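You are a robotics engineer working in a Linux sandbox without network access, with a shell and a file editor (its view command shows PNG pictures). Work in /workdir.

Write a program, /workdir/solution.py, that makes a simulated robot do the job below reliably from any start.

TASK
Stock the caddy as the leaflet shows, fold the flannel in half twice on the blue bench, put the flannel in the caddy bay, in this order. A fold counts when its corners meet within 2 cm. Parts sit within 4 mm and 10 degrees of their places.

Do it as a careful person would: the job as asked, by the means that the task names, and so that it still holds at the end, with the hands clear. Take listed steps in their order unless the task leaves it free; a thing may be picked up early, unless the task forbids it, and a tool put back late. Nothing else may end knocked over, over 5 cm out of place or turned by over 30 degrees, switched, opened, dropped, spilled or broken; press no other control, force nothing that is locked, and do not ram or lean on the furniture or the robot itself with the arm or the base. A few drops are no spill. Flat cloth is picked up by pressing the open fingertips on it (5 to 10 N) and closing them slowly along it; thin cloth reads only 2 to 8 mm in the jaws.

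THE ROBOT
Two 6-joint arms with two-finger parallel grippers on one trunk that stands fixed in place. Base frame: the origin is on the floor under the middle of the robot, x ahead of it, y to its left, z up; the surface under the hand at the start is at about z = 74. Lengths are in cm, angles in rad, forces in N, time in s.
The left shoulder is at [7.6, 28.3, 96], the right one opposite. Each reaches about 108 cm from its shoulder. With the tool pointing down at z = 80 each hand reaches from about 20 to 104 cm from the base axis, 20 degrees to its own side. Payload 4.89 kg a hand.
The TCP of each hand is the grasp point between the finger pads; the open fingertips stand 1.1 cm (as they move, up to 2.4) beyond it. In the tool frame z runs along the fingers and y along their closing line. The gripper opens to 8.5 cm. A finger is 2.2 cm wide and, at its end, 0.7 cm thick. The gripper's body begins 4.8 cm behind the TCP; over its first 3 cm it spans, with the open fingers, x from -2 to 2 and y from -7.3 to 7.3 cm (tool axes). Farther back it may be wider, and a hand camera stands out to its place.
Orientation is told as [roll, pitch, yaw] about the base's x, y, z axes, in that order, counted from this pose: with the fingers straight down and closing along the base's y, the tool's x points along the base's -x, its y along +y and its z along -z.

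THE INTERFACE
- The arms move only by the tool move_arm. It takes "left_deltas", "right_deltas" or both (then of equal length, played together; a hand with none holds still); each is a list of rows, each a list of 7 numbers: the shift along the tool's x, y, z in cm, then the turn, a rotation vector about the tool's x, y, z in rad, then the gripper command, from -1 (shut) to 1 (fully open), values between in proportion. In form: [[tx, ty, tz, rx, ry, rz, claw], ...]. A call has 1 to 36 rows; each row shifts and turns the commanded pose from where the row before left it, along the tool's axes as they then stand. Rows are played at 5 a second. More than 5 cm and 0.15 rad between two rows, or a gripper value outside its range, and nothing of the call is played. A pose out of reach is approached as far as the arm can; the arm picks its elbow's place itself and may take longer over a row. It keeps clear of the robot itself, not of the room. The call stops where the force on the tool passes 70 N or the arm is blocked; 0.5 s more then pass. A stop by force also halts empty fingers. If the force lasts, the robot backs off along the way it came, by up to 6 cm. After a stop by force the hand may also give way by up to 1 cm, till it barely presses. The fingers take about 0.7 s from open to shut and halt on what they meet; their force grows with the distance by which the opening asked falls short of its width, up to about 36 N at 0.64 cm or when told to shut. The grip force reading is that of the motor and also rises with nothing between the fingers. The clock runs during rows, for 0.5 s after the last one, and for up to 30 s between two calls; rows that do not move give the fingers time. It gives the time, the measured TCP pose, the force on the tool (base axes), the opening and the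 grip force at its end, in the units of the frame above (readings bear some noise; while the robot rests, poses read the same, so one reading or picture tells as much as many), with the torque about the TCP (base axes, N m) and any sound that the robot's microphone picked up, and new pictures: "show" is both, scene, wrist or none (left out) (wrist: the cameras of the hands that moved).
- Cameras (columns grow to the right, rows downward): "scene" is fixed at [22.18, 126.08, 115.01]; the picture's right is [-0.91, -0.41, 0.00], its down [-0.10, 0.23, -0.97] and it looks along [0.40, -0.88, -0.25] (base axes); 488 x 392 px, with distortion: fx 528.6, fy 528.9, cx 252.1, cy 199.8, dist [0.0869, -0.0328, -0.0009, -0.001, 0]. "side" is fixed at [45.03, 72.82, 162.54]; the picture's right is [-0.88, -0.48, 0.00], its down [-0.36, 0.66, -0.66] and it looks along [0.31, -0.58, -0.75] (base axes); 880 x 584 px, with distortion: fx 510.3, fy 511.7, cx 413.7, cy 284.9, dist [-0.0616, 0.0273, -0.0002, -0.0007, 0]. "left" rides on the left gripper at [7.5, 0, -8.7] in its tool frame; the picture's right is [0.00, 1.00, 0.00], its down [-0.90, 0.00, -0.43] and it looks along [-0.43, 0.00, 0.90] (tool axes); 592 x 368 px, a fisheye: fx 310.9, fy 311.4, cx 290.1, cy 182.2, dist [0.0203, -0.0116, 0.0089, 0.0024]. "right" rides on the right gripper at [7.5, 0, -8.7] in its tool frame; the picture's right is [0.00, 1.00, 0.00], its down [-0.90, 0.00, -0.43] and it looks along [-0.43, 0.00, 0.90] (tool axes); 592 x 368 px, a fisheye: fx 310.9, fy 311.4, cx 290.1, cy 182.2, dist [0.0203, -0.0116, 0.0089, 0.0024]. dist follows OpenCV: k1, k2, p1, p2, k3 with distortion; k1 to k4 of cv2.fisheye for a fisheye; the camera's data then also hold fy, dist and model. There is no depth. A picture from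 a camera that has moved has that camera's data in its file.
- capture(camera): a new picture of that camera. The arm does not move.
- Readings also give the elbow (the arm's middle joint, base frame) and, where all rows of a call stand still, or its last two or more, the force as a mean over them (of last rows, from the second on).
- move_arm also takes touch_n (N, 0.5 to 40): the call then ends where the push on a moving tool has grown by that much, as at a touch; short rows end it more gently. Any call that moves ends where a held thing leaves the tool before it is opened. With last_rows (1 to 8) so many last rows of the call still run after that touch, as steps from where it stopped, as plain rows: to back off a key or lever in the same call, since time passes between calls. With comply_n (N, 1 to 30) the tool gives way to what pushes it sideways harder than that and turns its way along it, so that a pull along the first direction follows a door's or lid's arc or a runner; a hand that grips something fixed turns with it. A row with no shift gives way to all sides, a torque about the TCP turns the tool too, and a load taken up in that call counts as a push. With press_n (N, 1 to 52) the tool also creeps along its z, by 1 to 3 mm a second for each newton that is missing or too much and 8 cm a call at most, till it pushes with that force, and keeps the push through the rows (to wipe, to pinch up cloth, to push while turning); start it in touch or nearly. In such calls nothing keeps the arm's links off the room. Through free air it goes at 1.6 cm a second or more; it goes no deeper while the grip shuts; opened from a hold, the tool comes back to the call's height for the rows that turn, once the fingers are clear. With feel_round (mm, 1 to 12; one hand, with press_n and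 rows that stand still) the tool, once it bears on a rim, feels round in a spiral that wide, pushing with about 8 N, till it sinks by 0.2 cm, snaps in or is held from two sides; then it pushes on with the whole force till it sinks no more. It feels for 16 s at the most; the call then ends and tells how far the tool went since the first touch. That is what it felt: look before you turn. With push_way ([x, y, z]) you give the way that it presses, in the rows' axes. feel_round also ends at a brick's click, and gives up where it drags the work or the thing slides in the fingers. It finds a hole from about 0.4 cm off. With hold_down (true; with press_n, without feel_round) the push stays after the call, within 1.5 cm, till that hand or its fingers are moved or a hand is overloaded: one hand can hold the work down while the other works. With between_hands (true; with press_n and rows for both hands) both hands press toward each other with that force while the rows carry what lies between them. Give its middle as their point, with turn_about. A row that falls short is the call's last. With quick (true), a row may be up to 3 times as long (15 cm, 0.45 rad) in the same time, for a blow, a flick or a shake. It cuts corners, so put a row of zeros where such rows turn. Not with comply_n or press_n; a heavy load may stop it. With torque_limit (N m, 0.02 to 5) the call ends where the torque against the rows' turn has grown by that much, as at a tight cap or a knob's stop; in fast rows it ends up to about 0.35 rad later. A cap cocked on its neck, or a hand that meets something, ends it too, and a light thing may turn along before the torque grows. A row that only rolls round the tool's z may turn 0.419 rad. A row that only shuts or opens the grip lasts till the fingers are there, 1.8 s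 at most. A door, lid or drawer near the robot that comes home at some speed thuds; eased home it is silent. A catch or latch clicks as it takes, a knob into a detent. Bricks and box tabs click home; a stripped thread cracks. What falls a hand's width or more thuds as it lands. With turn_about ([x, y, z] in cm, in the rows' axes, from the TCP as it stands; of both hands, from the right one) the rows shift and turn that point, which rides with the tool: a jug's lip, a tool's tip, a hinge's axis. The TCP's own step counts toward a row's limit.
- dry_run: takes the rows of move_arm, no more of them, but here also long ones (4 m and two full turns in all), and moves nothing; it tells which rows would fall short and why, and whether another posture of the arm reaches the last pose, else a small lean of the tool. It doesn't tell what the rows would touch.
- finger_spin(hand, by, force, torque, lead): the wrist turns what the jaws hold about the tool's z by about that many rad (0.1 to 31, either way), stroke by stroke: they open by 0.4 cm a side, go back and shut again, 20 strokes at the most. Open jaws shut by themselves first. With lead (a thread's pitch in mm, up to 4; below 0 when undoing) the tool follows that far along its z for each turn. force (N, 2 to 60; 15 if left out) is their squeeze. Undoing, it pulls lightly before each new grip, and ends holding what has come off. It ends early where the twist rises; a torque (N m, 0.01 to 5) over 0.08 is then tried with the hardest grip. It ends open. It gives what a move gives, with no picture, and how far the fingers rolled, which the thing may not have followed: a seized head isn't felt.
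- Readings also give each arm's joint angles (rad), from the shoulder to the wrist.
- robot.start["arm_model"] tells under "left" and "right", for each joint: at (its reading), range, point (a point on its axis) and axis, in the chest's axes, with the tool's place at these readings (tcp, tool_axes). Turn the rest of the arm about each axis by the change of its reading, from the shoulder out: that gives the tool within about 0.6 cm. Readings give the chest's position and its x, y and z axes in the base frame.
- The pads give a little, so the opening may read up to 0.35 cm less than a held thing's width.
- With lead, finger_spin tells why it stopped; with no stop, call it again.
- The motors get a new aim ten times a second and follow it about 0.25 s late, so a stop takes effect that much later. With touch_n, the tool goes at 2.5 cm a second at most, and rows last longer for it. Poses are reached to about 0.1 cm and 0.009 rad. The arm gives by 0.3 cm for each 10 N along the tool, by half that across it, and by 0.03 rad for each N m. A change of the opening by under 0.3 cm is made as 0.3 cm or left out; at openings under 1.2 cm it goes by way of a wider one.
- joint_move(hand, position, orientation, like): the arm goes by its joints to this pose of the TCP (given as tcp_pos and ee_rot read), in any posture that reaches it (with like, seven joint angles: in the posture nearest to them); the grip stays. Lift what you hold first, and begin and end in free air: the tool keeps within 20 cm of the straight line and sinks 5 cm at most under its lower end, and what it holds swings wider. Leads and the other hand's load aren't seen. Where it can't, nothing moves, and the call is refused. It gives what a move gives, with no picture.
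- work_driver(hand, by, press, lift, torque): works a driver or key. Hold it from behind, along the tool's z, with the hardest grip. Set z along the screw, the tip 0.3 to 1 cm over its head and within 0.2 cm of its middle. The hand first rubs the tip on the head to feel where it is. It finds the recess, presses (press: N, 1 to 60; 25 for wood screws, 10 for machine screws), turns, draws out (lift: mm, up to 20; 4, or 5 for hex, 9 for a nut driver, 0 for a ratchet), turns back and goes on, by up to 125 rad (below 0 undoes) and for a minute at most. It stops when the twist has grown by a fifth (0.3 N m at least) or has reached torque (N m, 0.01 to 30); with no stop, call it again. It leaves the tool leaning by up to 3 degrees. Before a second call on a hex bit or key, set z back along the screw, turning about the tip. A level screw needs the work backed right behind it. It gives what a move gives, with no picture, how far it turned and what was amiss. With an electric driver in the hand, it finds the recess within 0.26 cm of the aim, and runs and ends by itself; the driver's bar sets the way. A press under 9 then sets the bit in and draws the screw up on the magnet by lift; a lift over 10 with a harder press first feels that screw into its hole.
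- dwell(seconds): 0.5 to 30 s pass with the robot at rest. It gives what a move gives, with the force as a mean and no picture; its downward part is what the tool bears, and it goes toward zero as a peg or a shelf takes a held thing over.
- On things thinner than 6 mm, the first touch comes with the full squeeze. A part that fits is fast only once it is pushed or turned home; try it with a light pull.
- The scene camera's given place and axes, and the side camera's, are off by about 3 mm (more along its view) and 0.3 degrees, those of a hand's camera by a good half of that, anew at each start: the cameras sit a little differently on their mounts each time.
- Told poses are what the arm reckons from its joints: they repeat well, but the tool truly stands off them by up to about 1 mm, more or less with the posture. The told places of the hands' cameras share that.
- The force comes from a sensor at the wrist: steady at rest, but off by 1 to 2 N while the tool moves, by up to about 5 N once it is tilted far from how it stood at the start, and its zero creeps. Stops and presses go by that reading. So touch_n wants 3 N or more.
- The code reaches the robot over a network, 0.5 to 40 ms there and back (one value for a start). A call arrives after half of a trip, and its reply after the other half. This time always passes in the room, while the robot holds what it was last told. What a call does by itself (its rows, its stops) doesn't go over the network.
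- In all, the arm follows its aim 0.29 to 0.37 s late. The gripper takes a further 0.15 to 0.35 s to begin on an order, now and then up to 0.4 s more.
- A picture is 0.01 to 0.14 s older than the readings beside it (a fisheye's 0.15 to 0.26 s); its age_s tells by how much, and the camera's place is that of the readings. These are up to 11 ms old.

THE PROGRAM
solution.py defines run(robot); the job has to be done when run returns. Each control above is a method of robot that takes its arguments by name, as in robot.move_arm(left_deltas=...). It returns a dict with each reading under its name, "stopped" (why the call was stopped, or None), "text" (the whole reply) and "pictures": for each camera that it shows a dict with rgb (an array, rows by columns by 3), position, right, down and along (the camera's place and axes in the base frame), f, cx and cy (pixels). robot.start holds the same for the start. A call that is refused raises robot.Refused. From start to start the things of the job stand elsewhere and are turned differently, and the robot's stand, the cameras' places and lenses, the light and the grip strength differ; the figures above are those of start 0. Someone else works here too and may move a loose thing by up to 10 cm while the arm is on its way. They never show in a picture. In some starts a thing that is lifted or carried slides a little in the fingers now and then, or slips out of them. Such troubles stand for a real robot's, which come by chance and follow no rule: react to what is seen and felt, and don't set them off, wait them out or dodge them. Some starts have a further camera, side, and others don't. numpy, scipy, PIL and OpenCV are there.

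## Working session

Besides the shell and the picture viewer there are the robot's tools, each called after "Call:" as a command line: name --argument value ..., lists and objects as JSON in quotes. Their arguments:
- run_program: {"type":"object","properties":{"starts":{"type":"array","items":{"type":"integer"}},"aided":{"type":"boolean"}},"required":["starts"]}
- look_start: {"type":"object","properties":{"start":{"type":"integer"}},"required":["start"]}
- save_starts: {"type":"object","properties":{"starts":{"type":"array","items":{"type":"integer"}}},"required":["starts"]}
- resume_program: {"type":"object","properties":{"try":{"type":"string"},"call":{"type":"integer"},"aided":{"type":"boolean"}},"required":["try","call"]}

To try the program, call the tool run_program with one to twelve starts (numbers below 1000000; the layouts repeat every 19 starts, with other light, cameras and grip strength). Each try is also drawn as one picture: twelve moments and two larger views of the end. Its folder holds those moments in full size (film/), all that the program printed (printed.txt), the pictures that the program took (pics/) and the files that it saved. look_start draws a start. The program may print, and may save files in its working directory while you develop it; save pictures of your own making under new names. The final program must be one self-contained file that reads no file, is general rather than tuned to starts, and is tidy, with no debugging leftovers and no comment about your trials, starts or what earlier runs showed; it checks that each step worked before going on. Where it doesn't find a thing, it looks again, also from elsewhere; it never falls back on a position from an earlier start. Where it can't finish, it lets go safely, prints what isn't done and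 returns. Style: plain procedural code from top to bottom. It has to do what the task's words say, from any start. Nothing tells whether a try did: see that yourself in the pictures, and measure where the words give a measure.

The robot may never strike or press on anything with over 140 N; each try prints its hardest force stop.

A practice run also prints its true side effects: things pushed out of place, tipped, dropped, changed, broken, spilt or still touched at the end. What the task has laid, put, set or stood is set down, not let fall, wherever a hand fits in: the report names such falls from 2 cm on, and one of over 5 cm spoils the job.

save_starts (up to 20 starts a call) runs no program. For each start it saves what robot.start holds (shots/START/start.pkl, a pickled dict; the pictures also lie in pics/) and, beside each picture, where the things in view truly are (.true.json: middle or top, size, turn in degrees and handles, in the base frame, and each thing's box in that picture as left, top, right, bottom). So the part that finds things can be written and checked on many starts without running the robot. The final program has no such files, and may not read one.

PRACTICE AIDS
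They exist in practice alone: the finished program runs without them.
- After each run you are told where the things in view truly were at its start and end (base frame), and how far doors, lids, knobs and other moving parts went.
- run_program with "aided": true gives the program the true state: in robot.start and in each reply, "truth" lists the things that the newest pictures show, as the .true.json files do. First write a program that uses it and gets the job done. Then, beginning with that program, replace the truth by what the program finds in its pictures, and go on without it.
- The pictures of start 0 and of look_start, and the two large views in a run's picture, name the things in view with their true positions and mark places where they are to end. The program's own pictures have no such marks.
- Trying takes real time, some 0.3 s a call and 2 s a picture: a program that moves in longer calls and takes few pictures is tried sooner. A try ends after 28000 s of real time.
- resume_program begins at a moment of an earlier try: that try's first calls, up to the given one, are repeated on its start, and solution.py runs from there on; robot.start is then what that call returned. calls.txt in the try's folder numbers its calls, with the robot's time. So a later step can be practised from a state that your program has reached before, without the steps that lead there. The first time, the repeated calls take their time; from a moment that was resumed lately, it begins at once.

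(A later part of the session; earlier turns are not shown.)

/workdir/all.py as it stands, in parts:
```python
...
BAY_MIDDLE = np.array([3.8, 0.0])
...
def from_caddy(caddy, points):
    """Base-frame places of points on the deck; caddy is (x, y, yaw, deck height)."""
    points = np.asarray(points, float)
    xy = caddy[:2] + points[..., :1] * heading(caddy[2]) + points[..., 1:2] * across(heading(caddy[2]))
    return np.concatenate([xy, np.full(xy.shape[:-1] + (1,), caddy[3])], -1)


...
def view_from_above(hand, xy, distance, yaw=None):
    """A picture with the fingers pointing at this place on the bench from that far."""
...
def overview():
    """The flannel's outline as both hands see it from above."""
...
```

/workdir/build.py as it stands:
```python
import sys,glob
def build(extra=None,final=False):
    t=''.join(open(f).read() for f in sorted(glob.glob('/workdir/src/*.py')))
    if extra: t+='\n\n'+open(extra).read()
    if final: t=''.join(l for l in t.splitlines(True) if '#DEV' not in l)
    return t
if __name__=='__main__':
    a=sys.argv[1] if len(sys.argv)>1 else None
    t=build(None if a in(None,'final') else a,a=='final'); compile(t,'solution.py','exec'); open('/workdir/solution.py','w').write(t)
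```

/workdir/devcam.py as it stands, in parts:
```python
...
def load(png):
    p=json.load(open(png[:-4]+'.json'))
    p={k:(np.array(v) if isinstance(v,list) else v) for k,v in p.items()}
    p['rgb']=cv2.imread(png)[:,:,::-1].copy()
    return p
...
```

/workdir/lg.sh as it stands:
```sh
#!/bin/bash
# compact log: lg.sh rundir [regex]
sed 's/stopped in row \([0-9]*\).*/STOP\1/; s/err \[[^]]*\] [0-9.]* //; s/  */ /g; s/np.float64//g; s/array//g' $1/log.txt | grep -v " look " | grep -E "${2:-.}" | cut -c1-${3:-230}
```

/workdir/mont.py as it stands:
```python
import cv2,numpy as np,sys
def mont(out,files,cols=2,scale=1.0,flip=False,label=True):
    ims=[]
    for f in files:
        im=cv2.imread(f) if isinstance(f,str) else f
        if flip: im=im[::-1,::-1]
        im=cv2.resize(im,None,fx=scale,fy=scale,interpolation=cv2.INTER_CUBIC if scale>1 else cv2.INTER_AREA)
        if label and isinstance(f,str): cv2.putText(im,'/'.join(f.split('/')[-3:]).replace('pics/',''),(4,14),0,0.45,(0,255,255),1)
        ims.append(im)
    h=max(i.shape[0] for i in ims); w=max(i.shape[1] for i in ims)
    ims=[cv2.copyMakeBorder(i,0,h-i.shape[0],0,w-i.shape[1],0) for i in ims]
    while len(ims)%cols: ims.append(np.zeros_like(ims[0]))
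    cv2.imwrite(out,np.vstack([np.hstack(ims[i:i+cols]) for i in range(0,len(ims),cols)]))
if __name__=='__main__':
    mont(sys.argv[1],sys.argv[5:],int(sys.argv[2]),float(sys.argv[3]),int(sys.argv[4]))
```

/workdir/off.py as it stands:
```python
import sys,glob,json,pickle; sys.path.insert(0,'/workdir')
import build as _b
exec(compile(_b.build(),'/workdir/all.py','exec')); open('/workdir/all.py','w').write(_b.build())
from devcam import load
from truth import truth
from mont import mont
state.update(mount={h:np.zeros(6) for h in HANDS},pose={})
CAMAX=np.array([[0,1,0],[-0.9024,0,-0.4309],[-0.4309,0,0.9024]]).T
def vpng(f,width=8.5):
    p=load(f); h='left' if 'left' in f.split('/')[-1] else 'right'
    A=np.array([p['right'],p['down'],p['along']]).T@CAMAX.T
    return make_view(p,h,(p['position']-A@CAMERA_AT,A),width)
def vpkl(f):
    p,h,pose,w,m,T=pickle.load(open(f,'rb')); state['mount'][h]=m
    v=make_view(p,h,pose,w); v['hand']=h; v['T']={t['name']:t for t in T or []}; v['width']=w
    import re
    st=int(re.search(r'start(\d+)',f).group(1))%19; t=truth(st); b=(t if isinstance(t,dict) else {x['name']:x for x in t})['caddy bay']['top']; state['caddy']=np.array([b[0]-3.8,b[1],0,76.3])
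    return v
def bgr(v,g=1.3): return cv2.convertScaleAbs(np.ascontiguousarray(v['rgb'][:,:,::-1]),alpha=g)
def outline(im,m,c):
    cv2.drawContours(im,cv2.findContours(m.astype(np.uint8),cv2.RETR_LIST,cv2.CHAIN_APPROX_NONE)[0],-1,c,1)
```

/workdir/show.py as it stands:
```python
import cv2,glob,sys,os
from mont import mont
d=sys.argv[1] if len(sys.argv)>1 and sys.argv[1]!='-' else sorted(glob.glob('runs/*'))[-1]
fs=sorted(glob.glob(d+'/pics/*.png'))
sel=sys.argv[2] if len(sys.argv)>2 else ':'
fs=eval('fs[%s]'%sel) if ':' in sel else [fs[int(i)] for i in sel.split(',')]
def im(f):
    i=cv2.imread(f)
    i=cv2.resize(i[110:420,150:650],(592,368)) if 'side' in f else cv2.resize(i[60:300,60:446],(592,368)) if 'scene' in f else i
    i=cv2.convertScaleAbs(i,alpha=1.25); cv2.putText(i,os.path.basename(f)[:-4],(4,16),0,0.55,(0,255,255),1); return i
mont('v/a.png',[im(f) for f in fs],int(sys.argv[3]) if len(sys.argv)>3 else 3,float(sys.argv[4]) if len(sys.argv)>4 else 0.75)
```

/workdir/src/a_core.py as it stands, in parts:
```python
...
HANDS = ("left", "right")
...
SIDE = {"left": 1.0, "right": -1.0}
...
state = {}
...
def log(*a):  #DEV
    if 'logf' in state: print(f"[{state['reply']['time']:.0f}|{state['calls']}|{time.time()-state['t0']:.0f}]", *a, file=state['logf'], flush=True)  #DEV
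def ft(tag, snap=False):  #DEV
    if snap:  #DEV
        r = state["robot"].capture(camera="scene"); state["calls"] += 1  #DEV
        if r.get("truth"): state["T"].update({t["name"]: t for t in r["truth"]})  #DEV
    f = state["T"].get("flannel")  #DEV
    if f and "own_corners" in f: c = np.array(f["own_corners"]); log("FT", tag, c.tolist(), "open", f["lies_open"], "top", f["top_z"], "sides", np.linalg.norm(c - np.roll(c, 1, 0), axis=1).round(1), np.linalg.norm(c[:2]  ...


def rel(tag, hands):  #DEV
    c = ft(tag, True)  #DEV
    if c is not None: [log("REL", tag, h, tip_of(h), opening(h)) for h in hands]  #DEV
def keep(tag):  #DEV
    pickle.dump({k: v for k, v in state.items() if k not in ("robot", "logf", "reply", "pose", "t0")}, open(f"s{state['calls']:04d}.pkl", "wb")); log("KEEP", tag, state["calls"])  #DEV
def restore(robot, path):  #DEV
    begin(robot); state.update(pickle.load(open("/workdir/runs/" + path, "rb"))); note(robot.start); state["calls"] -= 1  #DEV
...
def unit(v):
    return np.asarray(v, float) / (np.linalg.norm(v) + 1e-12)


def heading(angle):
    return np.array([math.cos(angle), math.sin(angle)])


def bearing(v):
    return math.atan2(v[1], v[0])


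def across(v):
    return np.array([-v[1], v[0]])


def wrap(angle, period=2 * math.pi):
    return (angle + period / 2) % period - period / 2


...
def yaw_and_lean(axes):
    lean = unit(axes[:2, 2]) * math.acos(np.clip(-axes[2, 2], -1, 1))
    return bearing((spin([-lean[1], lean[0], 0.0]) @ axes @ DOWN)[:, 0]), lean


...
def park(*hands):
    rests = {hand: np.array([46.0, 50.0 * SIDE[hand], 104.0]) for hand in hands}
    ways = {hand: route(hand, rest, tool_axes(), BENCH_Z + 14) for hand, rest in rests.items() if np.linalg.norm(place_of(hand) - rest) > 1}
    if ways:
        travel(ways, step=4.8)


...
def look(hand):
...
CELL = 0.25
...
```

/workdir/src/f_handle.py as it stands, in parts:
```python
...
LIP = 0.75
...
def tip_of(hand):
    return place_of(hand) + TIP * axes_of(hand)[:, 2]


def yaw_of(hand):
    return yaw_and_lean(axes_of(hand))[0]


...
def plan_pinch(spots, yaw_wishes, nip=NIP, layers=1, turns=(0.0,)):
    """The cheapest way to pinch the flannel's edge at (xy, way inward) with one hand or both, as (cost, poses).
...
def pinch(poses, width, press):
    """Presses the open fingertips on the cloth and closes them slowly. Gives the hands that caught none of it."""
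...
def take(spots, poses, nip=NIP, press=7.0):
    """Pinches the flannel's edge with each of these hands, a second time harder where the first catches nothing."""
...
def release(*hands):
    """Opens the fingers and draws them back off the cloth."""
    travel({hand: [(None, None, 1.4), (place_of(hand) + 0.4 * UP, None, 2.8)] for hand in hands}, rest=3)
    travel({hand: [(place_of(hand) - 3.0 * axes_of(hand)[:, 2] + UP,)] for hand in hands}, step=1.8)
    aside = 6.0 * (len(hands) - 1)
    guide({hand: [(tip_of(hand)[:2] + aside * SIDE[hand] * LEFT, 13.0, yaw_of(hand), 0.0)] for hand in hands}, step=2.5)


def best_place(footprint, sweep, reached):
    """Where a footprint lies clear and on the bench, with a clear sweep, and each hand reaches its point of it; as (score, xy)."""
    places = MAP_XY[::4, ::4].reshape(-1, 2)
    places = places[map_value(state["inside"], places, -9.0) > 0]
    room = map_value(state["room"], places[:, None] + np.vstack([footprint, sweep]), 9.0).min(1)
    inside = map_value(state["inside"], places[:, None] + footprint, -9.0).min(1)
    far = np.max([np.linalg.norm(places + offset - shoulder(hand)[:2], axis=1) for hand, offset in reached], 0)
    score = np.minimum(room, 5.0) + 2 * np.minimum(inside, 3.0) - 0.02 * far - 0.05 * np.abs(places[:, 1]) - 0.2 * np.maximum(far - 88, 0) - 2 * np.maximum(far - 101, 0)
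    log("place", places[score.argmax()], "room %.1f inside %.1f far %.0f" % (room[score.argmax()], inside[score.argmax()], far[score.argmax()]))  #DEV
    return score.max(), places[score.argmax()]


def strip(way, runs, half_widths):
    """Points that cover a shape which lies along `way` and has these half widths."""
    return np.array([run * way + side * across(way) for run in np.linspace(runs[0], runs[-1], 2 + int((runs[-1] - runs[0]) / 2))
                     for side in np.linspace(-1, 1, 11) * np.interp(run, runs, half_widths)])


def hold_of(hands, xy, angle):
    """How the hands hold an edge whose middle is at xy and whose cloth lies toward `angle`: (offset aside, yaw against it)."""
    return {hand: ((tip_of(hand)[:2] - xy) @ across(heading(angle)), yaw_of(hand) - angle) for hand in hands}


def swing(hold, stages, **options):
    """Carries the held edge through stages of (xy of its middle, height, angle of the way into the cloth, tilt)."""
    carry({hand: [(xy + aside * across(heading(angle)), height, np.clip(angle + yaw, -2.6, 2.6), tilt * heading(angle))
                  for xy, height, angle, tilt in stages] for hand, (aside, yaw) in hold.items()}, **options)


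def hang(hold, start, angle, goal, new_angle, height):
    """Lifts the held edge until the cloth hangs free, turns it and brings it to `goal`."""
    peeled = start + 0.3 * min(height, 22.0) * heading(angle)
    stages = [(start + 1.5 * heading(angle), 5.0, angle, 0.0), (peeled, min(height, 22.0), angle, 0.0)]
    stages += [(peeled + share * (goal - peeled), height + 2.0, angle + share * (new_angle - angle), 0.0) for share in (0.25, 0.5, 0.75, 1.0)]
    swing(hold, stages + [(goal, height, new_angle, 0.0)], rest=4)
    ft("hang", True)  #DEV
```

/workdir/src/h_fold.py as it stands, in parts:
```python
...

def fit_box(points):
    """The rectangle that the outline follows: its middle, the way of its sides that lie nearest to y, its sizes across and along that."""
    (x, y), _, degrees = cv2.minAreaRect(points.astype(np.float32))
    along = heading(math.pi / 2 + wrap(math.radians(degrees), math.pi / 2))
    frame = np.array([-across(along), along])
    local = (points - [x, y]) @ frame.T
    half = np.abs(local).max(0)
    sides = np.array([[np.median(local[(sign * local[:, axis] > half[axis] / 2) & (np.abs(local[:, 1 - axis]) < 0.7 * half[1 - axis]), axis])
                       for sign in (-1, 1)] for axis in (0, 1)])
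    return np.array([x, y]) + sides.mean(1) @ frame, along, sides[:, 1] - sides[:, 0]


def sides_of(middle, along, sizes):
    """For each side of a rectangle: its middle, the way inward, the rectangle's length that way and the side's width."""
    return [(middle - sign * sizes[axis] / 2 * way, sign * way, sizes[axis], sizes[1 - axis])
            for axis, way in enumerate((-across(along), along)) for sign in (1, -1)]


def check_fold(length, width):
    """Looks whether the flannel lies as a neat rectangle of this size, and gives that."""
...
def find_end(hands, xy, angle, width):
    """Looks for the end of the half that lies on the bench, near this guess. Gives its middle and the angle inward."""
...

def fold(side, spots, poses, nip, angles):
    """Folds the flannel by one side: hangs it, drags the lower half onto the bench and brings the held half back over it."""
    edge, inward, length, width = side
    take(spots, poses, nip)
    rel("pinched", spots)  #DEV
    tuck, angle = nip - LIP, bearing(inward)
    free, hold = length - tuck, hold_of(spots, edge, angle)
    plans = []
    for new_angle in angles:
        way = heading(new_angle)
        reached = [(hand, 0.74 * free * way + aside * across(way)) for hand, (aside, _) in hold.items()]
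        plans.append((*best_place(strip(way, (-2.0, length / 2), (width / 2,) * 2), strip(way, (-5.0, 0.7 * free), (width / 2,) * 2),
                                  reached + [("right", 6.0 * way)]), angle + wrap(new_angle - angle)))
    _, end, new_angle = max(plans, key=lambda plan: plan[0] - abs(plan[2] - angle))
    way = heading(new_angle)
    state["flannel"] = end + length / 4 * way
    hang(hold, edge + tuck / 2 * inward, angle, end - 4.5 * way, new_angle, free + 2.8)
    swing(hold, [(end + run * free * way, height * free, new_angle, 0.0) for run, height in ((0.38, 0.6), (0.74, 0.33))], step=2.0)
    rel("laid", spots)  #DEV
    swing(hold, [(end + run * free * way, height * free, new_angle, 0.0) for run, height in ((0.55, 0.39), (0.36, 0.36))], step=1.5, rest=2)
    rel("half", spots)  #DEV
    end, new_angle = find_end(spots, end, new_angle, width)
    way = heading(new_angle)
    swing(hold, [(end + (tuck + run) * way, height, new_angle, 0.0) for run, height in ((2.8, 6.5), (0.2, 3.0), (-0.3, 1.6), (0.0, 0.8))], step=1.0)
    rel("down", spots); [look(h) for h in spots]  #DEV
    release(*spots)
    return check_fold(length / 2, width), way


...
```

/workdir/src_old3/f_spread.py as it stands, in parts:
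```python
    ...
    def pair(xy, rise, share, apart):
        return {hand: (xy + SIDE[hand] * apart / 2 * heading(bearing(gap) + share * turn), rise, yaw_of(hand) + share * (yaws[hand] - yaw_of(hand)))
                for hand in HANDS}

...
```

View /workdir/v/a.png

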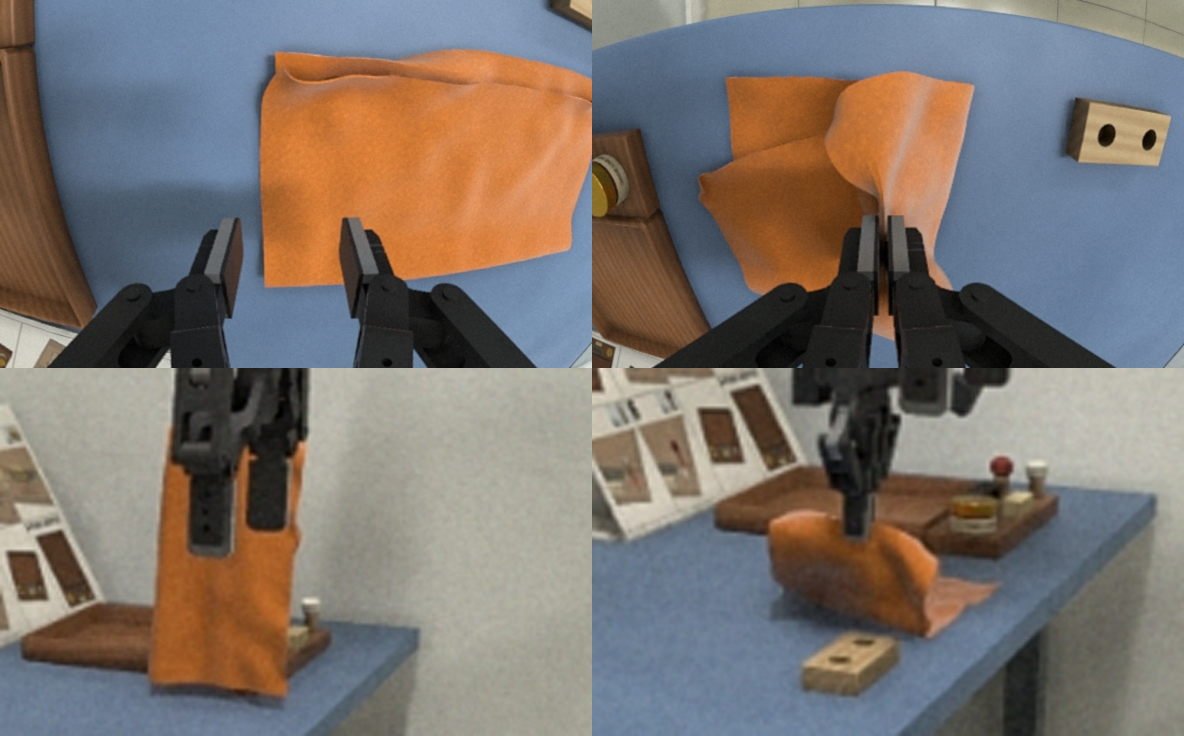

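```bash
cd /workdir
python3 - <<'E'
s=open('src/h_fold.py').read()
head=s[:s.index('def fold(side')]
new=head+'''def plan_grips(box, layers):
    """The cheapest way for both hands to take a side by which this rectangle can be halved: (cost, side, spots, poses, ahead)."""
    inset, nip = FOLD_GRIPS[layers]
    options = []
    for side in sides_of(*box):
        edge, inward, length, width = side
        for ahead in (1.0, -1.0):
            turn = wrap(bearing(inward * ahead))
            if length > 0.8 * width and abs(turn) < 1.7:
                spots = {hand: (edge + SIDE[hand] * ahead * (width / 2 - inset) * across(inward), inward) for hand in HANDS}
                cost, poses = plan_pinch(spots, {hand: turn - SIDE[hand] * math.pi / 2 for hand in HANDS}, nip, layers)
                options.append((cost + 0.3 * abs(turn) + 0.3 * (ahead < 0), side, spots, poses, ahead))
    return min(options, key=lambda option: option[0])


def plan_fold(length, width, span, ahead, layers):
    """Where the ends are to meet and the way from there to the crease, so that the next step finds room too."""
    plans = []
    for slant in (-0.9, -0.7, -0.5, 0.5, 0.7, 0.9) if layers == 1 else (-0.4, 0.0, 0.4):
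        way = ahead * heading(slant)
        reached = [(hand, run * way + SIDE[hand] * ahead * span / 2 * across(way)) for hand in HANDS for run in (-4.5, 0.68 * length)]
        footprint = strip(way, (-2.0, length / 2), (width / 2 + 1.0,) * 2)
        score, end = best_place(footprint, strip(way, (-4.0, 0.62 * length), (width / 2,) * 2), reached)
        if layers == 1:
            score -= 2.0 * min(plan_grips((end + length / 4 * way, across(way), (length / 2, width)), 2)[0], 9.0)
        log("plan", slant, end, round(score, 2))  #DEV
        plans.append((score - 0.5 * abs(slant), end, way))
    return max(plans, key=lambda plan: plan[0])[1:]


def fold(box, layers):
    """Halves the flannel: hangs it by one side, drags the lower half onto the bench and brings the held half back over it.

    Gives the new rectangle, the way from the ends to the crease, and for each hand the corner that it took and where that is now.
    """
    _, (edge, inward, length, width), spots, poses, ahead = plan_grips(box, layers)
    inset, nip = FOLD_GRIPS[layers]
    end, way = plan_fold(length, width, width - 2 * inset, ahead, layers)
    take(spots, poses, nip)
    rel("pinched", spots)  #DEV
    tuck, angle = nip - LIP, bearing(inward)
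    free, hold, new_angle = length - tuck, hold_of(spots, edge, angle), angle + wrap(bearing(way) - angle)
    state["flannel"] = end + length / 4 * way
    hang(hold, edge + tuck / 2 * inward, angle, end - 4.5 * way, new_angle, free + 2.8)
    swing(hold, [(end + run * free * way, height * free, new_angle, 0.0) for run, height in ((0.38, 0.6), (0.74, 0.33))], step=2.0)
    rel("laid", spots)  #DEV
    swing(hold, [(end + run * free * way, height * free, new_angle, 0.0) for run, height in ((0.55, 0.39), (0.36, 0.36))], step=1.5, rest=2)
    rel("half", spots)  #DEV
    end, new_angle = find_end(spots, end, new_angle, width)
    way = heading(new_angle)
    swing(hold, [(end + (tuck - 0.8 + run) * way, height + 0.3 * layers, new_angle, 0.0)
                 for run, height in ((3.2, 6.2), (0.4, 2.8), (-0.2, 1.3), (0.0, 0.5))], step=1.0)
    rel("down", spots); [look(h) for h in spots]  #DEV
    release(*spots)
    return check_fold(length / 2, width), way, [(spots[hand][0], end + np.sign(hold[hand][0]) * width / 2 * across(way)) for hand in spots]


def put_in_bay(box, way, corner, nip=5.0, press=6.0, inset=3.8):
    """Takes all layers of the folded flannel beside their open corner, and lays it square in the middle of the bay."""
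    park("left")
    edge, inward, length, width = max(sides_of(*box), key=lambda side: side[1] @ way)
    spot = edge + np.sign((corner - edge) @ across(inward)) * (width / 2 - inset) * across(inward)
    spots = {"right": (spot, inward)}
    take(spots, plan_pinch(spots, {"right": 0.0}, nip, 4)[1], nip, press)
    look("right"); rel("pinched", spots)  #DEV
    trail = box[0] - spot - (nip - LIP) * inward
    angle, reach = bearing(trail), np.linalg.norm(trail)
    free = reach + (length * abs(unit(trail) @ inward) + width * abs(unit(trail) @ across(inward))) / 2
    hold = hold_of(spots, tip_of("right")[:2], angle)
    turns = [wrap(state["caddy"][2] + quarter * math.pi / 2 - bearing(inward)) + lap * 2 * math.pi for quarter in range(4) for lap in (-1, 0, 1)]
    new_angle = angle + min((turn for turn in turns if abs(yaw_of("right") + turn - 0.1) < 2.5),
                            key=lambda turn: heading(angle + turn) @ [0.3, 1.0] + 0.1 * abs(turn))
    way = heading(new_angle)
    end = from_caddy(state["caddy"], BAY_MIDDLE)[:2] - reach * way
    log("bay", end, way, free, reach)  #DEV
    start = tip_of("right")[:2]
    swing(hold, [(start + 2.0 * heading(angle), 6.0, angle, 0.0)], step=1.0, rest=2)
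    look("right"); rel("raised", spots)  #DEV
    hang(hold, start + 2.0 * heading(angle), angle, end + (free + 1.0) * way, new_angle, free + 6.0, 0.3)
    swing(hold, [(end + run * way, height, new_angle, tilt) for run, height, tilt in (
        (free + 1.0, free + 2.5, 0.3), (0.55 * free + 1.0, 0.55 * free + 1.0, 0.3), (2.0, 3.2, 0.3), (0.0, 1.8, 0.2))], step=1.2)
    look("right"); rel("laid", spots)  #DEV
    release("right")
    view_from_above("right", from_caddy(state["caddy"], BAY_MIDDLE)[:2], 22.0)
    ft("END")  #DEV


def fold_twice(box):
    box, first_way, _ = fold(box, 1)
    state["box"] = box, first_way; keep("fold1")  #DEV
    box, way, corners = fold(box, 2)
    state["box"] = box, way, min(corners, key=lambda pair: pair[0] @ first_way)[1]; keep("fold2")  #DEV
    return box, way, min(corners, key=lambda pair: pair[0] @ first_way)[1]
'''
new=new.replace('''def fit_box(points)''','''# By the number of layers: how far from the corners the hands take a side, and how wide they pinch.
FOLD_GRIPS = {1: (4.0, 3.6), 2: (3.0, 4.2)}


def fit_box(points)''',1)
open('src/h_fold.py','w').write(new)
s=open('src/f_handle.py').read()
s=s.replace('def hang(hold, start, angle, goal, new_angle, height):','def hang(hold, start, angle, goal, new_angle, height, tilt=0.0):')
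s=s.replace('angle + share * (new_angle - angle), 0.0) for share','angle + share * (new_angle - angle), share * tilt) for share')
s=s.replace('stages + [(goal, height, new_angle, 0.0)]','stages + [(goal, height, new_angle, tilt)]')
s=s.replace('''    log("place", places[score.argmax()], "room %.1f inside %.1f far %.0f" % (room[score.argmax()], inside[score.argmax()], far[score.argmax()]))  #DEV''','''    log("   place", places[score.argmax()], "room %.1f inside %.1f far %.0f" % (room[score.argmax()], inside[score.argmax()], far[score.argmax()]))  #DEV''')
open('src/f_handle.py','w').write(s)
E
cat > t13.py <<'E'
from off import *
import time
S=pickle.load(open('runs/014_start0/s0309.pkl','rb')); state.update(S); state['logf']=sys.stdout; state['reply']={'time':0}; state['t0']=time.time()
base={k:state[k].copy() for k in ('room','inside')}
for dx,dy in ((0,0),(5,5),(-10,10),(5,10)):
    for k in base: state[k]=ndimage.shift(base[k],(dx/CELL,dy/CELL),order=0,mode='nearest')
    t=time.time(); end,way=plan_fold(33,29.4,21.4,1.0,1); print('->',end,way,time.time()-t)
    g=plan_grips((end+8.25*way,across(way),(16.5,29.4)),2); print(g[0],g[2],g[4],[np.r_[yaw_and_lean(p[1])] for p in g[3].values()])
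E
python3 t13.py | cut -d']' -f2- | paste - - | cut -c1-250
```

```text
    place [77. 35.] room 4.9 inside 4.5 far 95	 plan -0.9 [77. 35.] 4.45
    place [74. 35.] room 5.1 inside 3.2 far 95	 plan -0.7 [74. 35.] 4.41
    place [74. 33.] room 4.9 inside 3.8 far 99	 plan -0.5 [74. 33.] 3.25
    place [ 77. -14.] room 3.2 inside 9.0 far 100	 plan 0.5 [ 77. -14.] 1.56
    place [ 77. -15.] room 3.2 inside 6.6 far 101	 plan 0.7 [ 77. -15.] 1.67
    place [ 77. -17.] room 2.7 inside 4.7 far 100	 plan 0.9 [ 77. -17.] 1.42
 [ 0.76 -0.64] 1.1931021213531494	), array([0.64, 0.76])), 'right': (array([74.86, 15.06]), array([0.64, 0.76]))} 1.0 [array([-0.7 ,  0.19, -0.1 ]), array([ 2.44, -0.07,  0.13])]
    place [83. 37.] room 3.9 inside 5.5 far 101	 plan -0.9 [83. 37.] -14.51
    place [79. 38.] room 3.5 inside 3.4 far 101	 plan -0.7 [79. 38.] -15.25
    place [76. 16.] room -1.8 inside 3.0 far 99	 plan -0.5 [76. 16.] -2.4
    place [ 76. -10.] room 1.3 inside 3.0 far 101	 plan 0.5 [ 76. -10.] -1.17
    place [ 77. -12.] room 1.2 inside 1.6 far 102	 plan 0.7 [ 77. -12.] -5.42
    place [ 80. -13.] room 1.7 inside 2.7 far 104	 plan 0.9 [ 80. -13.] -8.73
 [0.88 0.48] 1.052706003189087	), array([ 0.48, -0.88])), 'right': (array([71.59,  4.34]), array([ 0.48, -0.88]))} 1.0 [array([-2.64, -0.1 , -0.11]), array([0.5 , 0.21, 0.05])]
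    place [67.  8.] room 4.8 inside 4.7 far 95	 plan -0.9 [67.  8.] 5.85
    place [67.  8.] room 5.6 inside 6.6 far 94	 plan -0.7 [67.  8.] 6.02
    place [66.  7.] room 5.2 inside 8.0 far 92	 plan -0.5 [66.  7.] 6.35
    place [73. -2.] room 4.9 inside 15.0 far 101	 plan 0.5 [73. -2.] 4.65
    place [72. -3.] room 5.0 inside 11.6 far 101	 plan 0.7 [72. -3.] 4.8
    place [72. -4.] room 5.2 inside 9.7 far 101	 plan 0.9 [72. -4.] 4.83
 [ 0.88 -0.48] 1.1050631999969482	), array([0.48, 0.88])), 'right': (array([ 70.8 , -12.37]), array([0.48, 0.88]))} 1.0 [array([-0.5 ,  0.15, -0.02]), array([ 2.64, -0.16,  0.15])]
    place [83. 37.] room 0.8 inside 5.5 far 101	 plan -0.9 [83. 37.] -17.62
    place [79. 38.] room -0.2 inside 3.4 far 101	 plan -0.7 [79. 38.] -19.0
    place [76.  8.] room 0.5 inside 3.0 far 101	 plan -0.5 [76.  8.] -0.66
    place [75. -6.] room 1.2 inside 2.0 far 101	 plan 0.5 [75. -6.] -2.39
    place [77. -7.] room 1.2 inside 1.6 far 104	 plan 0.7 [77. -7.] -9.36
    place [80. -8.] room 1.7 inside 2.7 far 106	 plan 0.9 [80. -8.] -12.96
 [ 0.88 -0.48] 1.0709187984466553	), array([0.48, 0.88])), 'right': (array([ 80.8 , -11.37]), array([0.48, 0.88]))} 1.0 [array([-0.5 ,  0.15, -0.02]), array([ 2.64, -0.16,  0.15])]
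```

```bash
cd /workdir && sed -i 's/for slant in (-0.9, -0.7, -0.5, 0.5, 0.7, 0.9) if layers == 1/for slant in (-0.75, -0.5, -0.25, 0.0, 0.25, 0.5, 0.75) if layers == 1/' src/h_fold.py && sed -i 's/print(g\[0\],g\[2\],g\[4\]/print("]",round(g[0],2),[v[0] for v in g[2].values()],g[4]/; s/(0,0),(5,5),(-10,10),(5,10)/(0,0),(5,5),(5,10)/' t13.py && python3 t13.py | cut -d']' -f2- | paste - - | cut -c1-250
```

```text
    place [75. 35.] room 5.2 inside 3.6 far 95	 plan -0.75 [75. 35.] 4.52
    place [74. 33.] room 4.9 inside 3.8 far 99	 plan -0.5 [74. 33.] 3.25
    place [78.  7.] room 3.8 inside 13.4 far 101	 plan -0.25 [78.  7.] 2.79
    place [79.  0.] room 5.8 inside 18.1 far 100	 plan 0.0 [79.  0.] 2.56
    place [ 78. -13.] room 3.1 inside 13.4 far 99	 plan 0.25 [ 78. -13.] 2.03
    place [ 77. -14.] room 3.2 inside 9.0 far 100	 plan 0.5 [ 77. -14.] 1.56
    place [ 77. -15.] room 3.1 inside 6.1 far 101	 plan 0.75 [ 77. -15.] 1.87
 [ 0.73 -0.68] 1.1370670795440674	 0.72 [array([67.17, 22.2 ]), array([74.86, 15.04])] 1.0 [array([-0.75,  0.14, -0.06]), array([ 2.39, -0.12,  0.18])]
    place [79. 40.] room 4.5 inside 2.8 far 101	 plan -0.75 [79. 40.] -14.53
    place [76. 16.] room -1.8 inside 3.0 far 99	 plan -0.5 [76. 16.] -2.4
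    place [77.  4.] room 0.2 inside 7.4 far 101	 plan -0.25 [77.  4.] -0.63
    place [ 69. -10.] room 1.3 inside 3.2 far 95	 plan 0.0 [ 69. -10.] -2.35
    place [ 73. -10.] room 1.3 inside 3.4 far 95	 plan 0.25 [ 73. -10.] -0.94
    place [ 76. -10.] room 1.3 inside 3.0 far 101	 plan 0.5 [ 76. -10.] -1.17
    place [ 78. -12.] room 1.5 inside 2.1 far 103	 plan 0.75 [ 78. -12.] -6.43
 [ 0.97 -0.25] 1.2477502822875977	 0.99 [array([ 76.27, -10.99]), array([ 86.44, -13.58])] 1.0 [array([-0.25,  0.22, -0.  ]), array([ 2.89, -0.19,  0.1 ])]
    place [79. 40.] room 1.0 inside 2.8 far 101	 plan -0.75 [79. 40.] -18.05
    place [76.  8.] room 0.5 inside 3.0 far 101	 plan -0.5 [76.  8.] -0.66
    place [79. 11.] room 1.6 inside 9.4 far 101	 plan -0.25 [79. 11.] 0.32
    place [69. -5.] room 1.3 inside 3.2 far 93	 plan 0.0 [69. -5.] -1.57
    place [73. -5.] room 1.3 inside 3.4 far 97	 plan 0.25 [73. -5.] -1.03
    place [75. -6.] room 1.2 inside 2.0 far 101	 plan 0.5 [75. -6.] -2.39
    place [78. -7.] room 1.5 inside 2.1 far 105	 plan 0.75 [78. -7.] -10.46
 [ 0.97 -0.25] 1.216752290725708	 1.07 [array([78.27, -3.99]), array([88.44, -6.58])] 1.0 [array([-0.25,  0.35, -0.04]), array([ 2.89, -0.05,  0.07])]
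```

```bash
cd /workdir && cat > dev/e25.py <<'E'
def run(robot):
    restore(robot, "014_start0/s0309.pkl"); state["lenient"] = True
    try:
        box = fit_box(overview()[0]); log("box", box)
        put_in_bay(*fold_twice(box))
    except Trouble as t:
        log("END", t); ft("trouble", True); look("right"); look("left")
E
python3 build.py dev/e25.py
```

```text
(no output)
```

Call:
resume_program --try "014_start0" --call 309 --aided true

```text
start 0: the program ran to its end; ended at 640 s after 78 calls; force stops 0; side effects: none; picture: runs/027_start0/film.png
truly, at the start (base frame, cm): cream jar middle [77.6, 42.9, 76.3], turned -107.0 degrees; welt brush middle [89.7, 31.7, 75.9], turned -58.0 degrees; suede eraser middle [73.2, 13.4, 75.7], turned 69.0 degrees; white dauber middle [62.6, 19.9, 76.9], turned -127.0 degrees; red dauber middle [77.7, 27.4, 76.9], turned 180.0 degrees; flannel middle [91.1, 15.1, 75.8], its own corners [[97.4, 22.6, 74.4], [95.0, 13.3, 74.1], [95.9, 4.3, 76.1], [80.1, 21.1, 74.1]], 28% lying open; blue bench top [94.7, -9.7, 74.0], turned -90.0 degrees; caddy bay top [86.2, -43.2, 74.5], turned -90.0 degrees; dauber block middle [67.2, 7.3, 75.0], turned -90.0 degrees; shine caddy middle [82.4, -43.2, 75.5], turned -90.0 degrees
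truly, at the end (base frame, cm): cream jar middle [70.9, -35.3, 76.8], turned -137.0 degrees; welt brush middle [72.9, -44.5, 76.4], turned -90.0 degrees; suede eraser middle [68.9, -44.3, 76.2], turned 90.0 degrees; white dauber middle [69.0, -51.7, 77.3], turned -142.0 degrees; red dauber middle [72.9, -51.7, 77.3], turned 156.0 degrees; flannel middle [88.8, -46.7, 77.4], its own corners [[89.3, -47.0, 74.6], [83.7, -36.5, 74.9], [88.0, -39.7, 75.4], [82.1, -39.6, 74.7]], 21% lying open; blue bench top [94.7, -9.7, 74.0], turned -90.0 degrees; caddy bay top [86.2, -43.2, 74.5], turned -90.0 degrees; shine caddy middle [82.4, -43.2, 75.5], turned -90.0 degrees; leaflet middle [111.4, -44.8, 87.3], turned -93.0 degrees; laces middle [72.2, 66.5, 74.9], turned -85.0 degrees
truly, parts that move: spares box inner wall turns from 90 (shut) to 0 (open) degrees: -0 at the start, -0 to -0 on the way, -0 at the end
```

```bash
cd /workdir; d=$(ls -d runs/* | tail -1); ./lg.sh $d "FT|PINCH|END|BOX|edge|bay|KEEP|REL down|TEXT" 200; ls $d/pics | wc -l; python3 show.py - 6: 6 0.42
```

```text
[498|312|4] FT overview [[60.8, -2.1, 74.1], [63.5, -31.4, 74.1], [94.2, -27.7, 76.0], [92.7, -2.1, 76.3]] open 0.94 top 76.3 sides [32. 29.4 31. 25.6] [42.1 41.4]
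[504|314|13] edge shift left -0.47 -0.43
[504|315|15] edge shift right 0.74 0.85
[515|319|50] PINCH left [61.84 -6.32] 3.6 h -0.02 w 0.25 35.9 ypl [-1.53 0.04 -0. ]
[515|319|50] PINCH right [ 63.92 -26.24] 3.6 h -0.01 w 0.2 35.7 ypl [1.61 0.03 0. ]
[515|320|51] FT pinched [[60.8, -2.7, 74.1], [62.8, -30.0, 74.2], [94.5, -27.5, 75.9], [92.2, -1.7, 76.3]] open 0.93 top 76.3 sides [31.5 27.4 31.8 25.9] [41.9 40.9]
[525|323|95] FT hang [[80.7, 47.3, 105.0], [60.2, 28.6, 105.2], [64.8, 27.4, 75.2], [78.2, 48.3, 75.2]] open 0.12 top 107.4 sides [29.9 27.7 30.4 24.8] [39.2 40.2]
[530|325|120] FT laid [[100.4, 29.0, 82.7], [79.8, 9.8, 83.4], [63.2, 26.4, 75.1], [79.1, 46.7, 74.1]] open 0.77 top 84.6 sides [29. 28.2 24.9 25.8] [38.1 38.1]
[533|327|139] FT half [[91.2, 37.8, 83.3], [71.3, 18.4, 84.2], [63.2, 26.4, 75.1], [79.1, 46.7, 74.1]] open 0.57 top 85.6 sides [17.6 27.8 14.6 25.8] [31.3 31. ]
[533|329|143] END [71.49 38.34] -0.789 n 216 [-0.16 0.32] corners [81.41 48.19] [61.57 28.5 ]
[538|331|169] FT down [[80.8, 47.3, 75.0], [62.0, 27.9, 76.0], [62.8, 26.3, 74.6], [79.2, 46.6, 74.1]] open 0.46 top 76.0 sides [ 2. 27. 2.3 26.1] [27.7 25.5]
[538|331|169] REL down left [79.96 43.91 74.9 ] 0.17
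[538|331|169] REL down right [65.89 29.9 75.27] 0.17
[548|339|198] FT overview [[80.5, 48.2, 75.1], [61.1, 28.0, 75.7], [62.7, 26.5, 74.6], [79.1, 46.7, 74.1]] open 0.46 top 76.6 sides [ 2.3 28. 2.5 26. ] [28.1 26. ]
[548|339|198] BOX [76.29 32.55] [0.67 0.74] [14.8 28.86] [1.59 0.29 0.91 0.29] wanted 16.38921821978378 27.950792605714003
[548|339|198] KEEP fold1 339
[554|341|212] edge shift left -0.07 0.05
[554|342|213] edge shift right -0.52 -0.41
[566|346|259] PINCH left [64.29 25.76] 4.2 h 0.25 w 0.36 10.7 ypl [-0.74 0.2 -0.11]
[566|346|259] PINCH right [70.37 19.66] 4.2 h 0.24 w 0.87 36.1 ypl [ 2.4 -0.17 0.23]
[566|347|260] FT pinched [[79.9, 47.6, 75.4], [62.9, 26.7, 77.2], [62.3, 26.3, 75.3], [79.1, 46.5, 74.1]] open 0.44 top 77.2 sides [ 1.9 27. 2. 26.3] [27.6 25.8]
[575|350|309] FT hang [[61.1, -5.8, 75.4], [60.7, -9.0, 104.5], [60.0, -11.7, 100.7], [58.2, -11.2, 74.0]] open 0.08 top 104.5 sides [ 6.3 29.3 4.7 26.8] [26. 30.7]
[579|352|330] FT laid [[60.9, -5.4, 74.1], [81.8, 0.0, 84.9], [78.5, -1.2, 81.8], [60.2, -9.6, 76.6]] open 0.37 top 84.9 sides [ 4.9 24.1 4.7 20.8] [19.7 25.1]
[582|354|351] FT half [[60.9, -5.4, 74.1], [72.9, -3.7, 85.7], [70.7, -3.5, 81.3], [60.2, -9.6, 76.6]] open 0.29 top 85.7 sides [ 4.9 16.8 4.9 13. ] [12.3 16.7]
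[582|356|354] END [ 62.85 -11.9 ] 0.307 n 43 [0.03 0.15] corners [60.61 -4.84] [ 65.08 -18.96]
[586|358|385] FT down [[60.8, -5.4, 74.1], [63.5, -5.3, 77.9], [62.4, -3.2, 74.1], [59.9, -9.2, 76.3]] open 0.26 top 77.9 sides [4.5 4.7 4.5 6.9] [2.7 5.5]
[586|358|385] REL down left [64.13 -7.07 75.24] 0.31
[586|358|385] REL down right [ 66.77 -15.23 75.2 ] 0.28
[595|366|414] FT overview [[60.8, -5.4, 74.1], [61.9, -5.3, 76.4], [62.8, -2.8, 74.1], [59.4, -9.0, 76.1]] open 0.27 top 77.4 sides [4.3 2.6 3.5 7.3] [3.3 4.5]
[595|366|414] BOX [68.34 -9.7 ] [-0.24 0.97] [16. 16.66] [3.43 3.09 0.86 1.3 ] wanted 14.43021876649031 14.804529991844934
[595|366|414] KEEP fold2 366
[602|369|423] edge shift right -0.18 1.05
[616|372|499] PINCH right [61.51 -6.75] 5.0 h 0.35 w 0.67 3.9 ypl [-1.33 0.08 0.02]
[616|374|501] FT pinched [[60.1, -6.2, 74.1], [61.0, -5.7, 74.5], [61.0, -2.6, 74.1], [61.8, -8.5, 74.8]] open 0.26 top 77.9 sides [2.9 1.1 3.1 6. ] [3.7 2.9]
[616|374|501] bay [ 82.45 -38.67] [ 0.64 -0.77] 17.396177677507715 5.879428452390124
[618|377|516] FT raised [[59.8, -6.3, 74.1], [62.7, -6.8, 79.6], [63.0, -6.2, 74.9], [62.2, -9.7, 79.5]] open 0.24 top 80.7 sides [6.8 6.2 4.7 5.8] [3.3 2.9]
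[626|379|549] FT hang [[90.3, -47.7, 74.6], [94.5, -51.5, 96.7], [90.1, -54.0, 90.1], [93.1, -54.1, 96.9]] open 0.13 top 98.3 sides [23.4 22.8 8.3 7.4] [16.7 3. ]
[632|382|579] FT laid [[89.3, -47.0, 74.6], [82.5, -37.3, 75.5], [87.9, -39.7, 75.4], [81.2, -40.3, 75.7]] open 0.2 top 84.9 sides [10.6 11.9 5.9 6.7] [7.5 3.3]
[640|387|613] FT END [[89.3, -47.0, 74.6], [83.7, -36.5, 74.9], [88.0, -39.7, 75.4], [82.1, -39.6, 74.7]] open 0.21 top 84.4 sides [10.3 11.9 5.4 5.9] [7.5 3.5]
76
```

View /workdir/v/a.png

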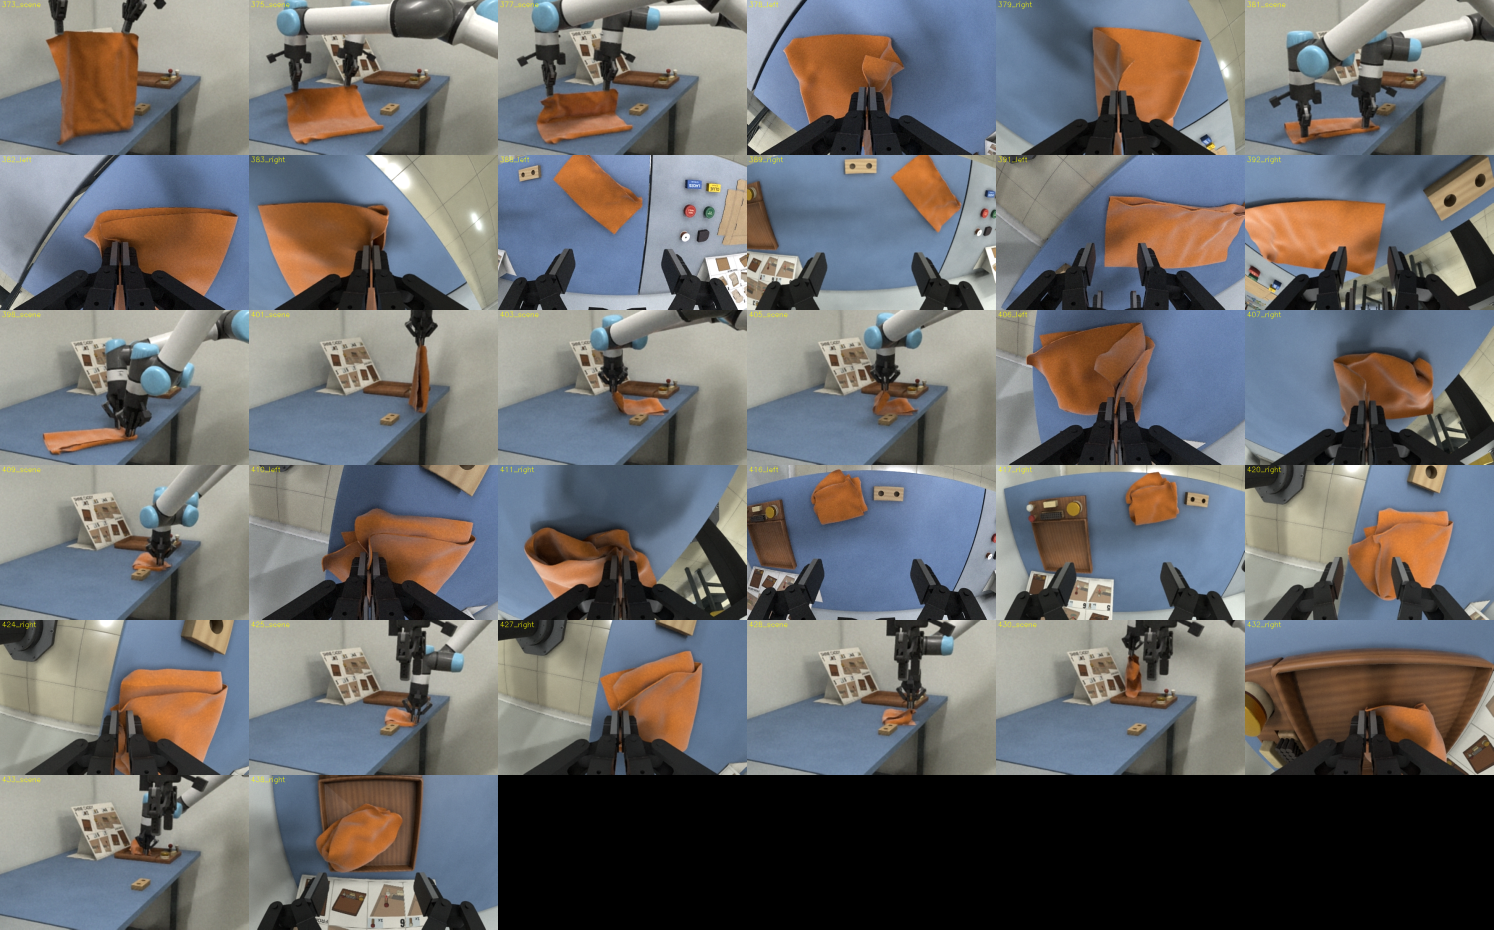

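```bash
cd /workdir
cat > dev/tlib.py <<'E'
def flip(box, first_way, insets=(2.0, 2.8), nip=3.8, tilt=0.6, press=7.0, over=0.0):
    options = []
    for side in sides_of(*box):
        edge, inward, length, width = side
        crease = across(inward) * np.sign(across(inward) @ first_way)
        ends = [edge - (width / 2 - insets[0]) * crease, edge + (width / 2 - insets[1]) * crease]
        for pair in (ends, ends[::-1]) if length > width else ():
            turn = wrap(bearing(pair[0] - pair[1]) - math.pi / 2)
            if abs(turn) < 1.75:
                spots = {hand: (xy, inward) for hand, xy in zip(HANDS, pair)}
                cost, poses = plan_pinch(spots, {hand: turn - SIDE[hand] * math.pi / 2 for hand in HANDS}, nip, 2)
                log("opt", edge, round(turn, 2), round(cost, 2))
                options.append((cost + 0.3 * abs(turn) + 0.4 * inward[0], side, spots, poses, crease))
    _, (edge, inward, length, width), spots, poses, crease = min(options, key=lambda option: option[0])
    take(spots, poses, nip, press)
    rel("pinched", spots); [look(h) for h in spots]
    angle, tuck = bearing(inward), nip - LIP
    hold, radius = hold_of(spots, edge, angle), (length - tuck) / 2
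    end = edge + length * inward
    def arc(*phis): return [(end - radius * (1 + math.cos(phi)) * heading(angle) * 1.0, 0.8 + 0.85 * radius * math.sin(phi), angle, -tilt * max(0, (phi - 1.2) / 1.94)) for phi in phis]
    swing(hold, arc(0.35, 0.8, 1.2, 1.6), step=1.5, rest=2)
    rel("top", spots)
    end, back = find_end(spots, end, angle + math.pi, width)
    angle += wrap(back - math.pi - angle); end = end + over * heading(angle)
    swing(hold, arc(2.0, 2.4, 2.75, 3.0) + [(end, 1.3, angle, -tilt)], step=1.2)
    rel("down", spots); [look(h) for h in spots]
    release(*spots)
    [look(h) for h in spots]
    return check_fold(length / 2, width), -heading(angle), end - width / 2 * crease
E
cat dev/tlib.py > dev/e26.py; cat >> dev/e26.py <<'E'
def run(robot):
    restore(robot, "026_start0/s0338.pkl"); state["lenient"] = True
    try:
        state["box"] = flip(*state["box"]); keep("fold2")
        view_from_above("right", state["box"][0][0], 14.0)
    except Trouble as t:
        log("END", t); ft("trouble", True); look("right"); look("left")
E
python3 build.py dev/e26.py
```

```text
(no output)
```

Call:
resume_program --try "026_start0" --call 338 --aided true

```text
start 0: the program ran to its end; ended at 569 s after 17 calls; force stops 0; side effects: flannel is still touched; picture: runs/028_start0/film.png
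truly, at the start (base frame, cm): cream jar middle [77.6, 42.9, 76.3], turned -107.0 degrees; welt brush middle [89.7, 31.7, 75.9], turned -58.0 degrees; suede eraser middle [73.2, 13.4, 75.7], turned 69.0 degrees; white dauber middle [62.6, 19.9, 76.9], turned -127.0 degrees; red dauber middle [77.7, 27.4, 76.9], turned 180.0 degrees; flannel middle [91.1, 15.1, 75.8], its own corners [[97.4, 22.6, 74.4], [95.0, 13.3, 74.1], [95.9, 4.3, 76.1], [80.1, 21.1, 74.1]], 28% lying open; blue bench top [94.7, -9.7, 74.0], turned -90.0 degrees; caddy bay top [86.2, -43.2, 74.5], turned -90.0 degrees; dauber block middle [67.2, 7.3, 75.0], turned -90.0 degrees; shine caddy middle [82.4, -43.2, 75.5], turned -90.0 degrees
truly, at the end (base frame, cm): cream jar middle [70.9, -35.3, 76.8], turned -137.0 degrees; welt brush middle [72.9, -44.5, 76.4], turned -90.0 degrees; suede eraser middle [68.9, -44.3, 76.2], turned 90.0 degrees; white dauber middle [69.0, -51.7, 77.3], turned -142.0 degrees; red dauber middle [72.9, -51.7, 77.3], turned 156.0 degrees; flannel middle [82.6, 1.7, 77.9], its own corners [[74.8, 10.2, 74.8], [76.1, -0.6, 85.7], [77.3, -0.5, 85.5], [75.0, 9.3, 74.1]], 26% lying open; blue bench top [94.7, -9.7, 74.0], turned -90.0 degrees; caddy bay top [86.2, -43.2, 74.5], turned -90.0 degrees; dauber block middle [67.2, 7.3, 75.0], turned -90.0 degrees
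```

```bash
cd /workdir; d=$(ls -d runs/* | tail -1); ./lg.sh $d "opt|FT|PINCH|END|BOX|edge|bay|KEEP|REL|TEXT" 200; ls $d/pics | wc -l; python3 show.py - 2: 4 0.62
```

```text
[546|338|0] opt [ 83.43 -16.61] 1.64 1.17
[546|338|0] opt [ 83.43 -16.61] -1.5 inf
[546|338|0] opt [81.38 12.66] 1.64 inf
[546|338|0] opt [81.38 12.66] -1.5 1.17
[550|340|7] edge shift left 0.34 0.79
[550|341|9] edge shift right -0.11 -0.06
[565|345|73] PINCH left [ 77.43 -15.17] 3.8 h 0.47 w 0.36 35.9 ypl [0.08 0.42 0.09]
[565|345|73] PINCH right [ 88.65 -15.11] 3.8 h 0.08 w 0.36 13.3 ypl [ 0.07 -0.07 0.06]
[565|346|74] FT pinched [[74.8, 10.2, 74.8], [77.1, -15.3, 74.8], [78.2, -15.1, 74.5], [75.0, 9.3, 74.1]] open 0.45 top 76.2 sides [ 1.2 25.6 1.2 24.6] [25.5 24.7]
[565|346|74] REL pinched left [ 77.43 -15.17 74.57] 0.36
[565|346|74] REL pinched right [ 88.65 -15.11 74.19] 0.36
[569|350|98] FT top [[74.8, 10.2, 74.8], [76.1, -0.6, 85.7], [77.3, -0.5, 85.5], [75.0, 9.3, 74.1]] open 0.26 top 87.7 sides [ 1.2 15.4 1.2 15.2] [15.3 15.3]
[569|350|98] REL top left [76.47 -0.53 85.51] 0.31
[569|350|98] REL top right [87.6 0.28 85.62] 0.36
[569|352|101] END [82.04 11.29] 4.782 n 154 [-0.74 0.76] corners [90.18 11.86] [73.9 10.72]
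[569|352|102] END the arms would meet
[569|353|103] FT trouble [[74.8, 10.2, 74.8], [76.1, -0.6, 85.7], [77.3, -0.5, 85.5], [75.0, 9.3, 74.1]] open 0.26 top 87.7 sides [ 1.2 15.4 1.2 15.2] [15.3 15.3]
24
```

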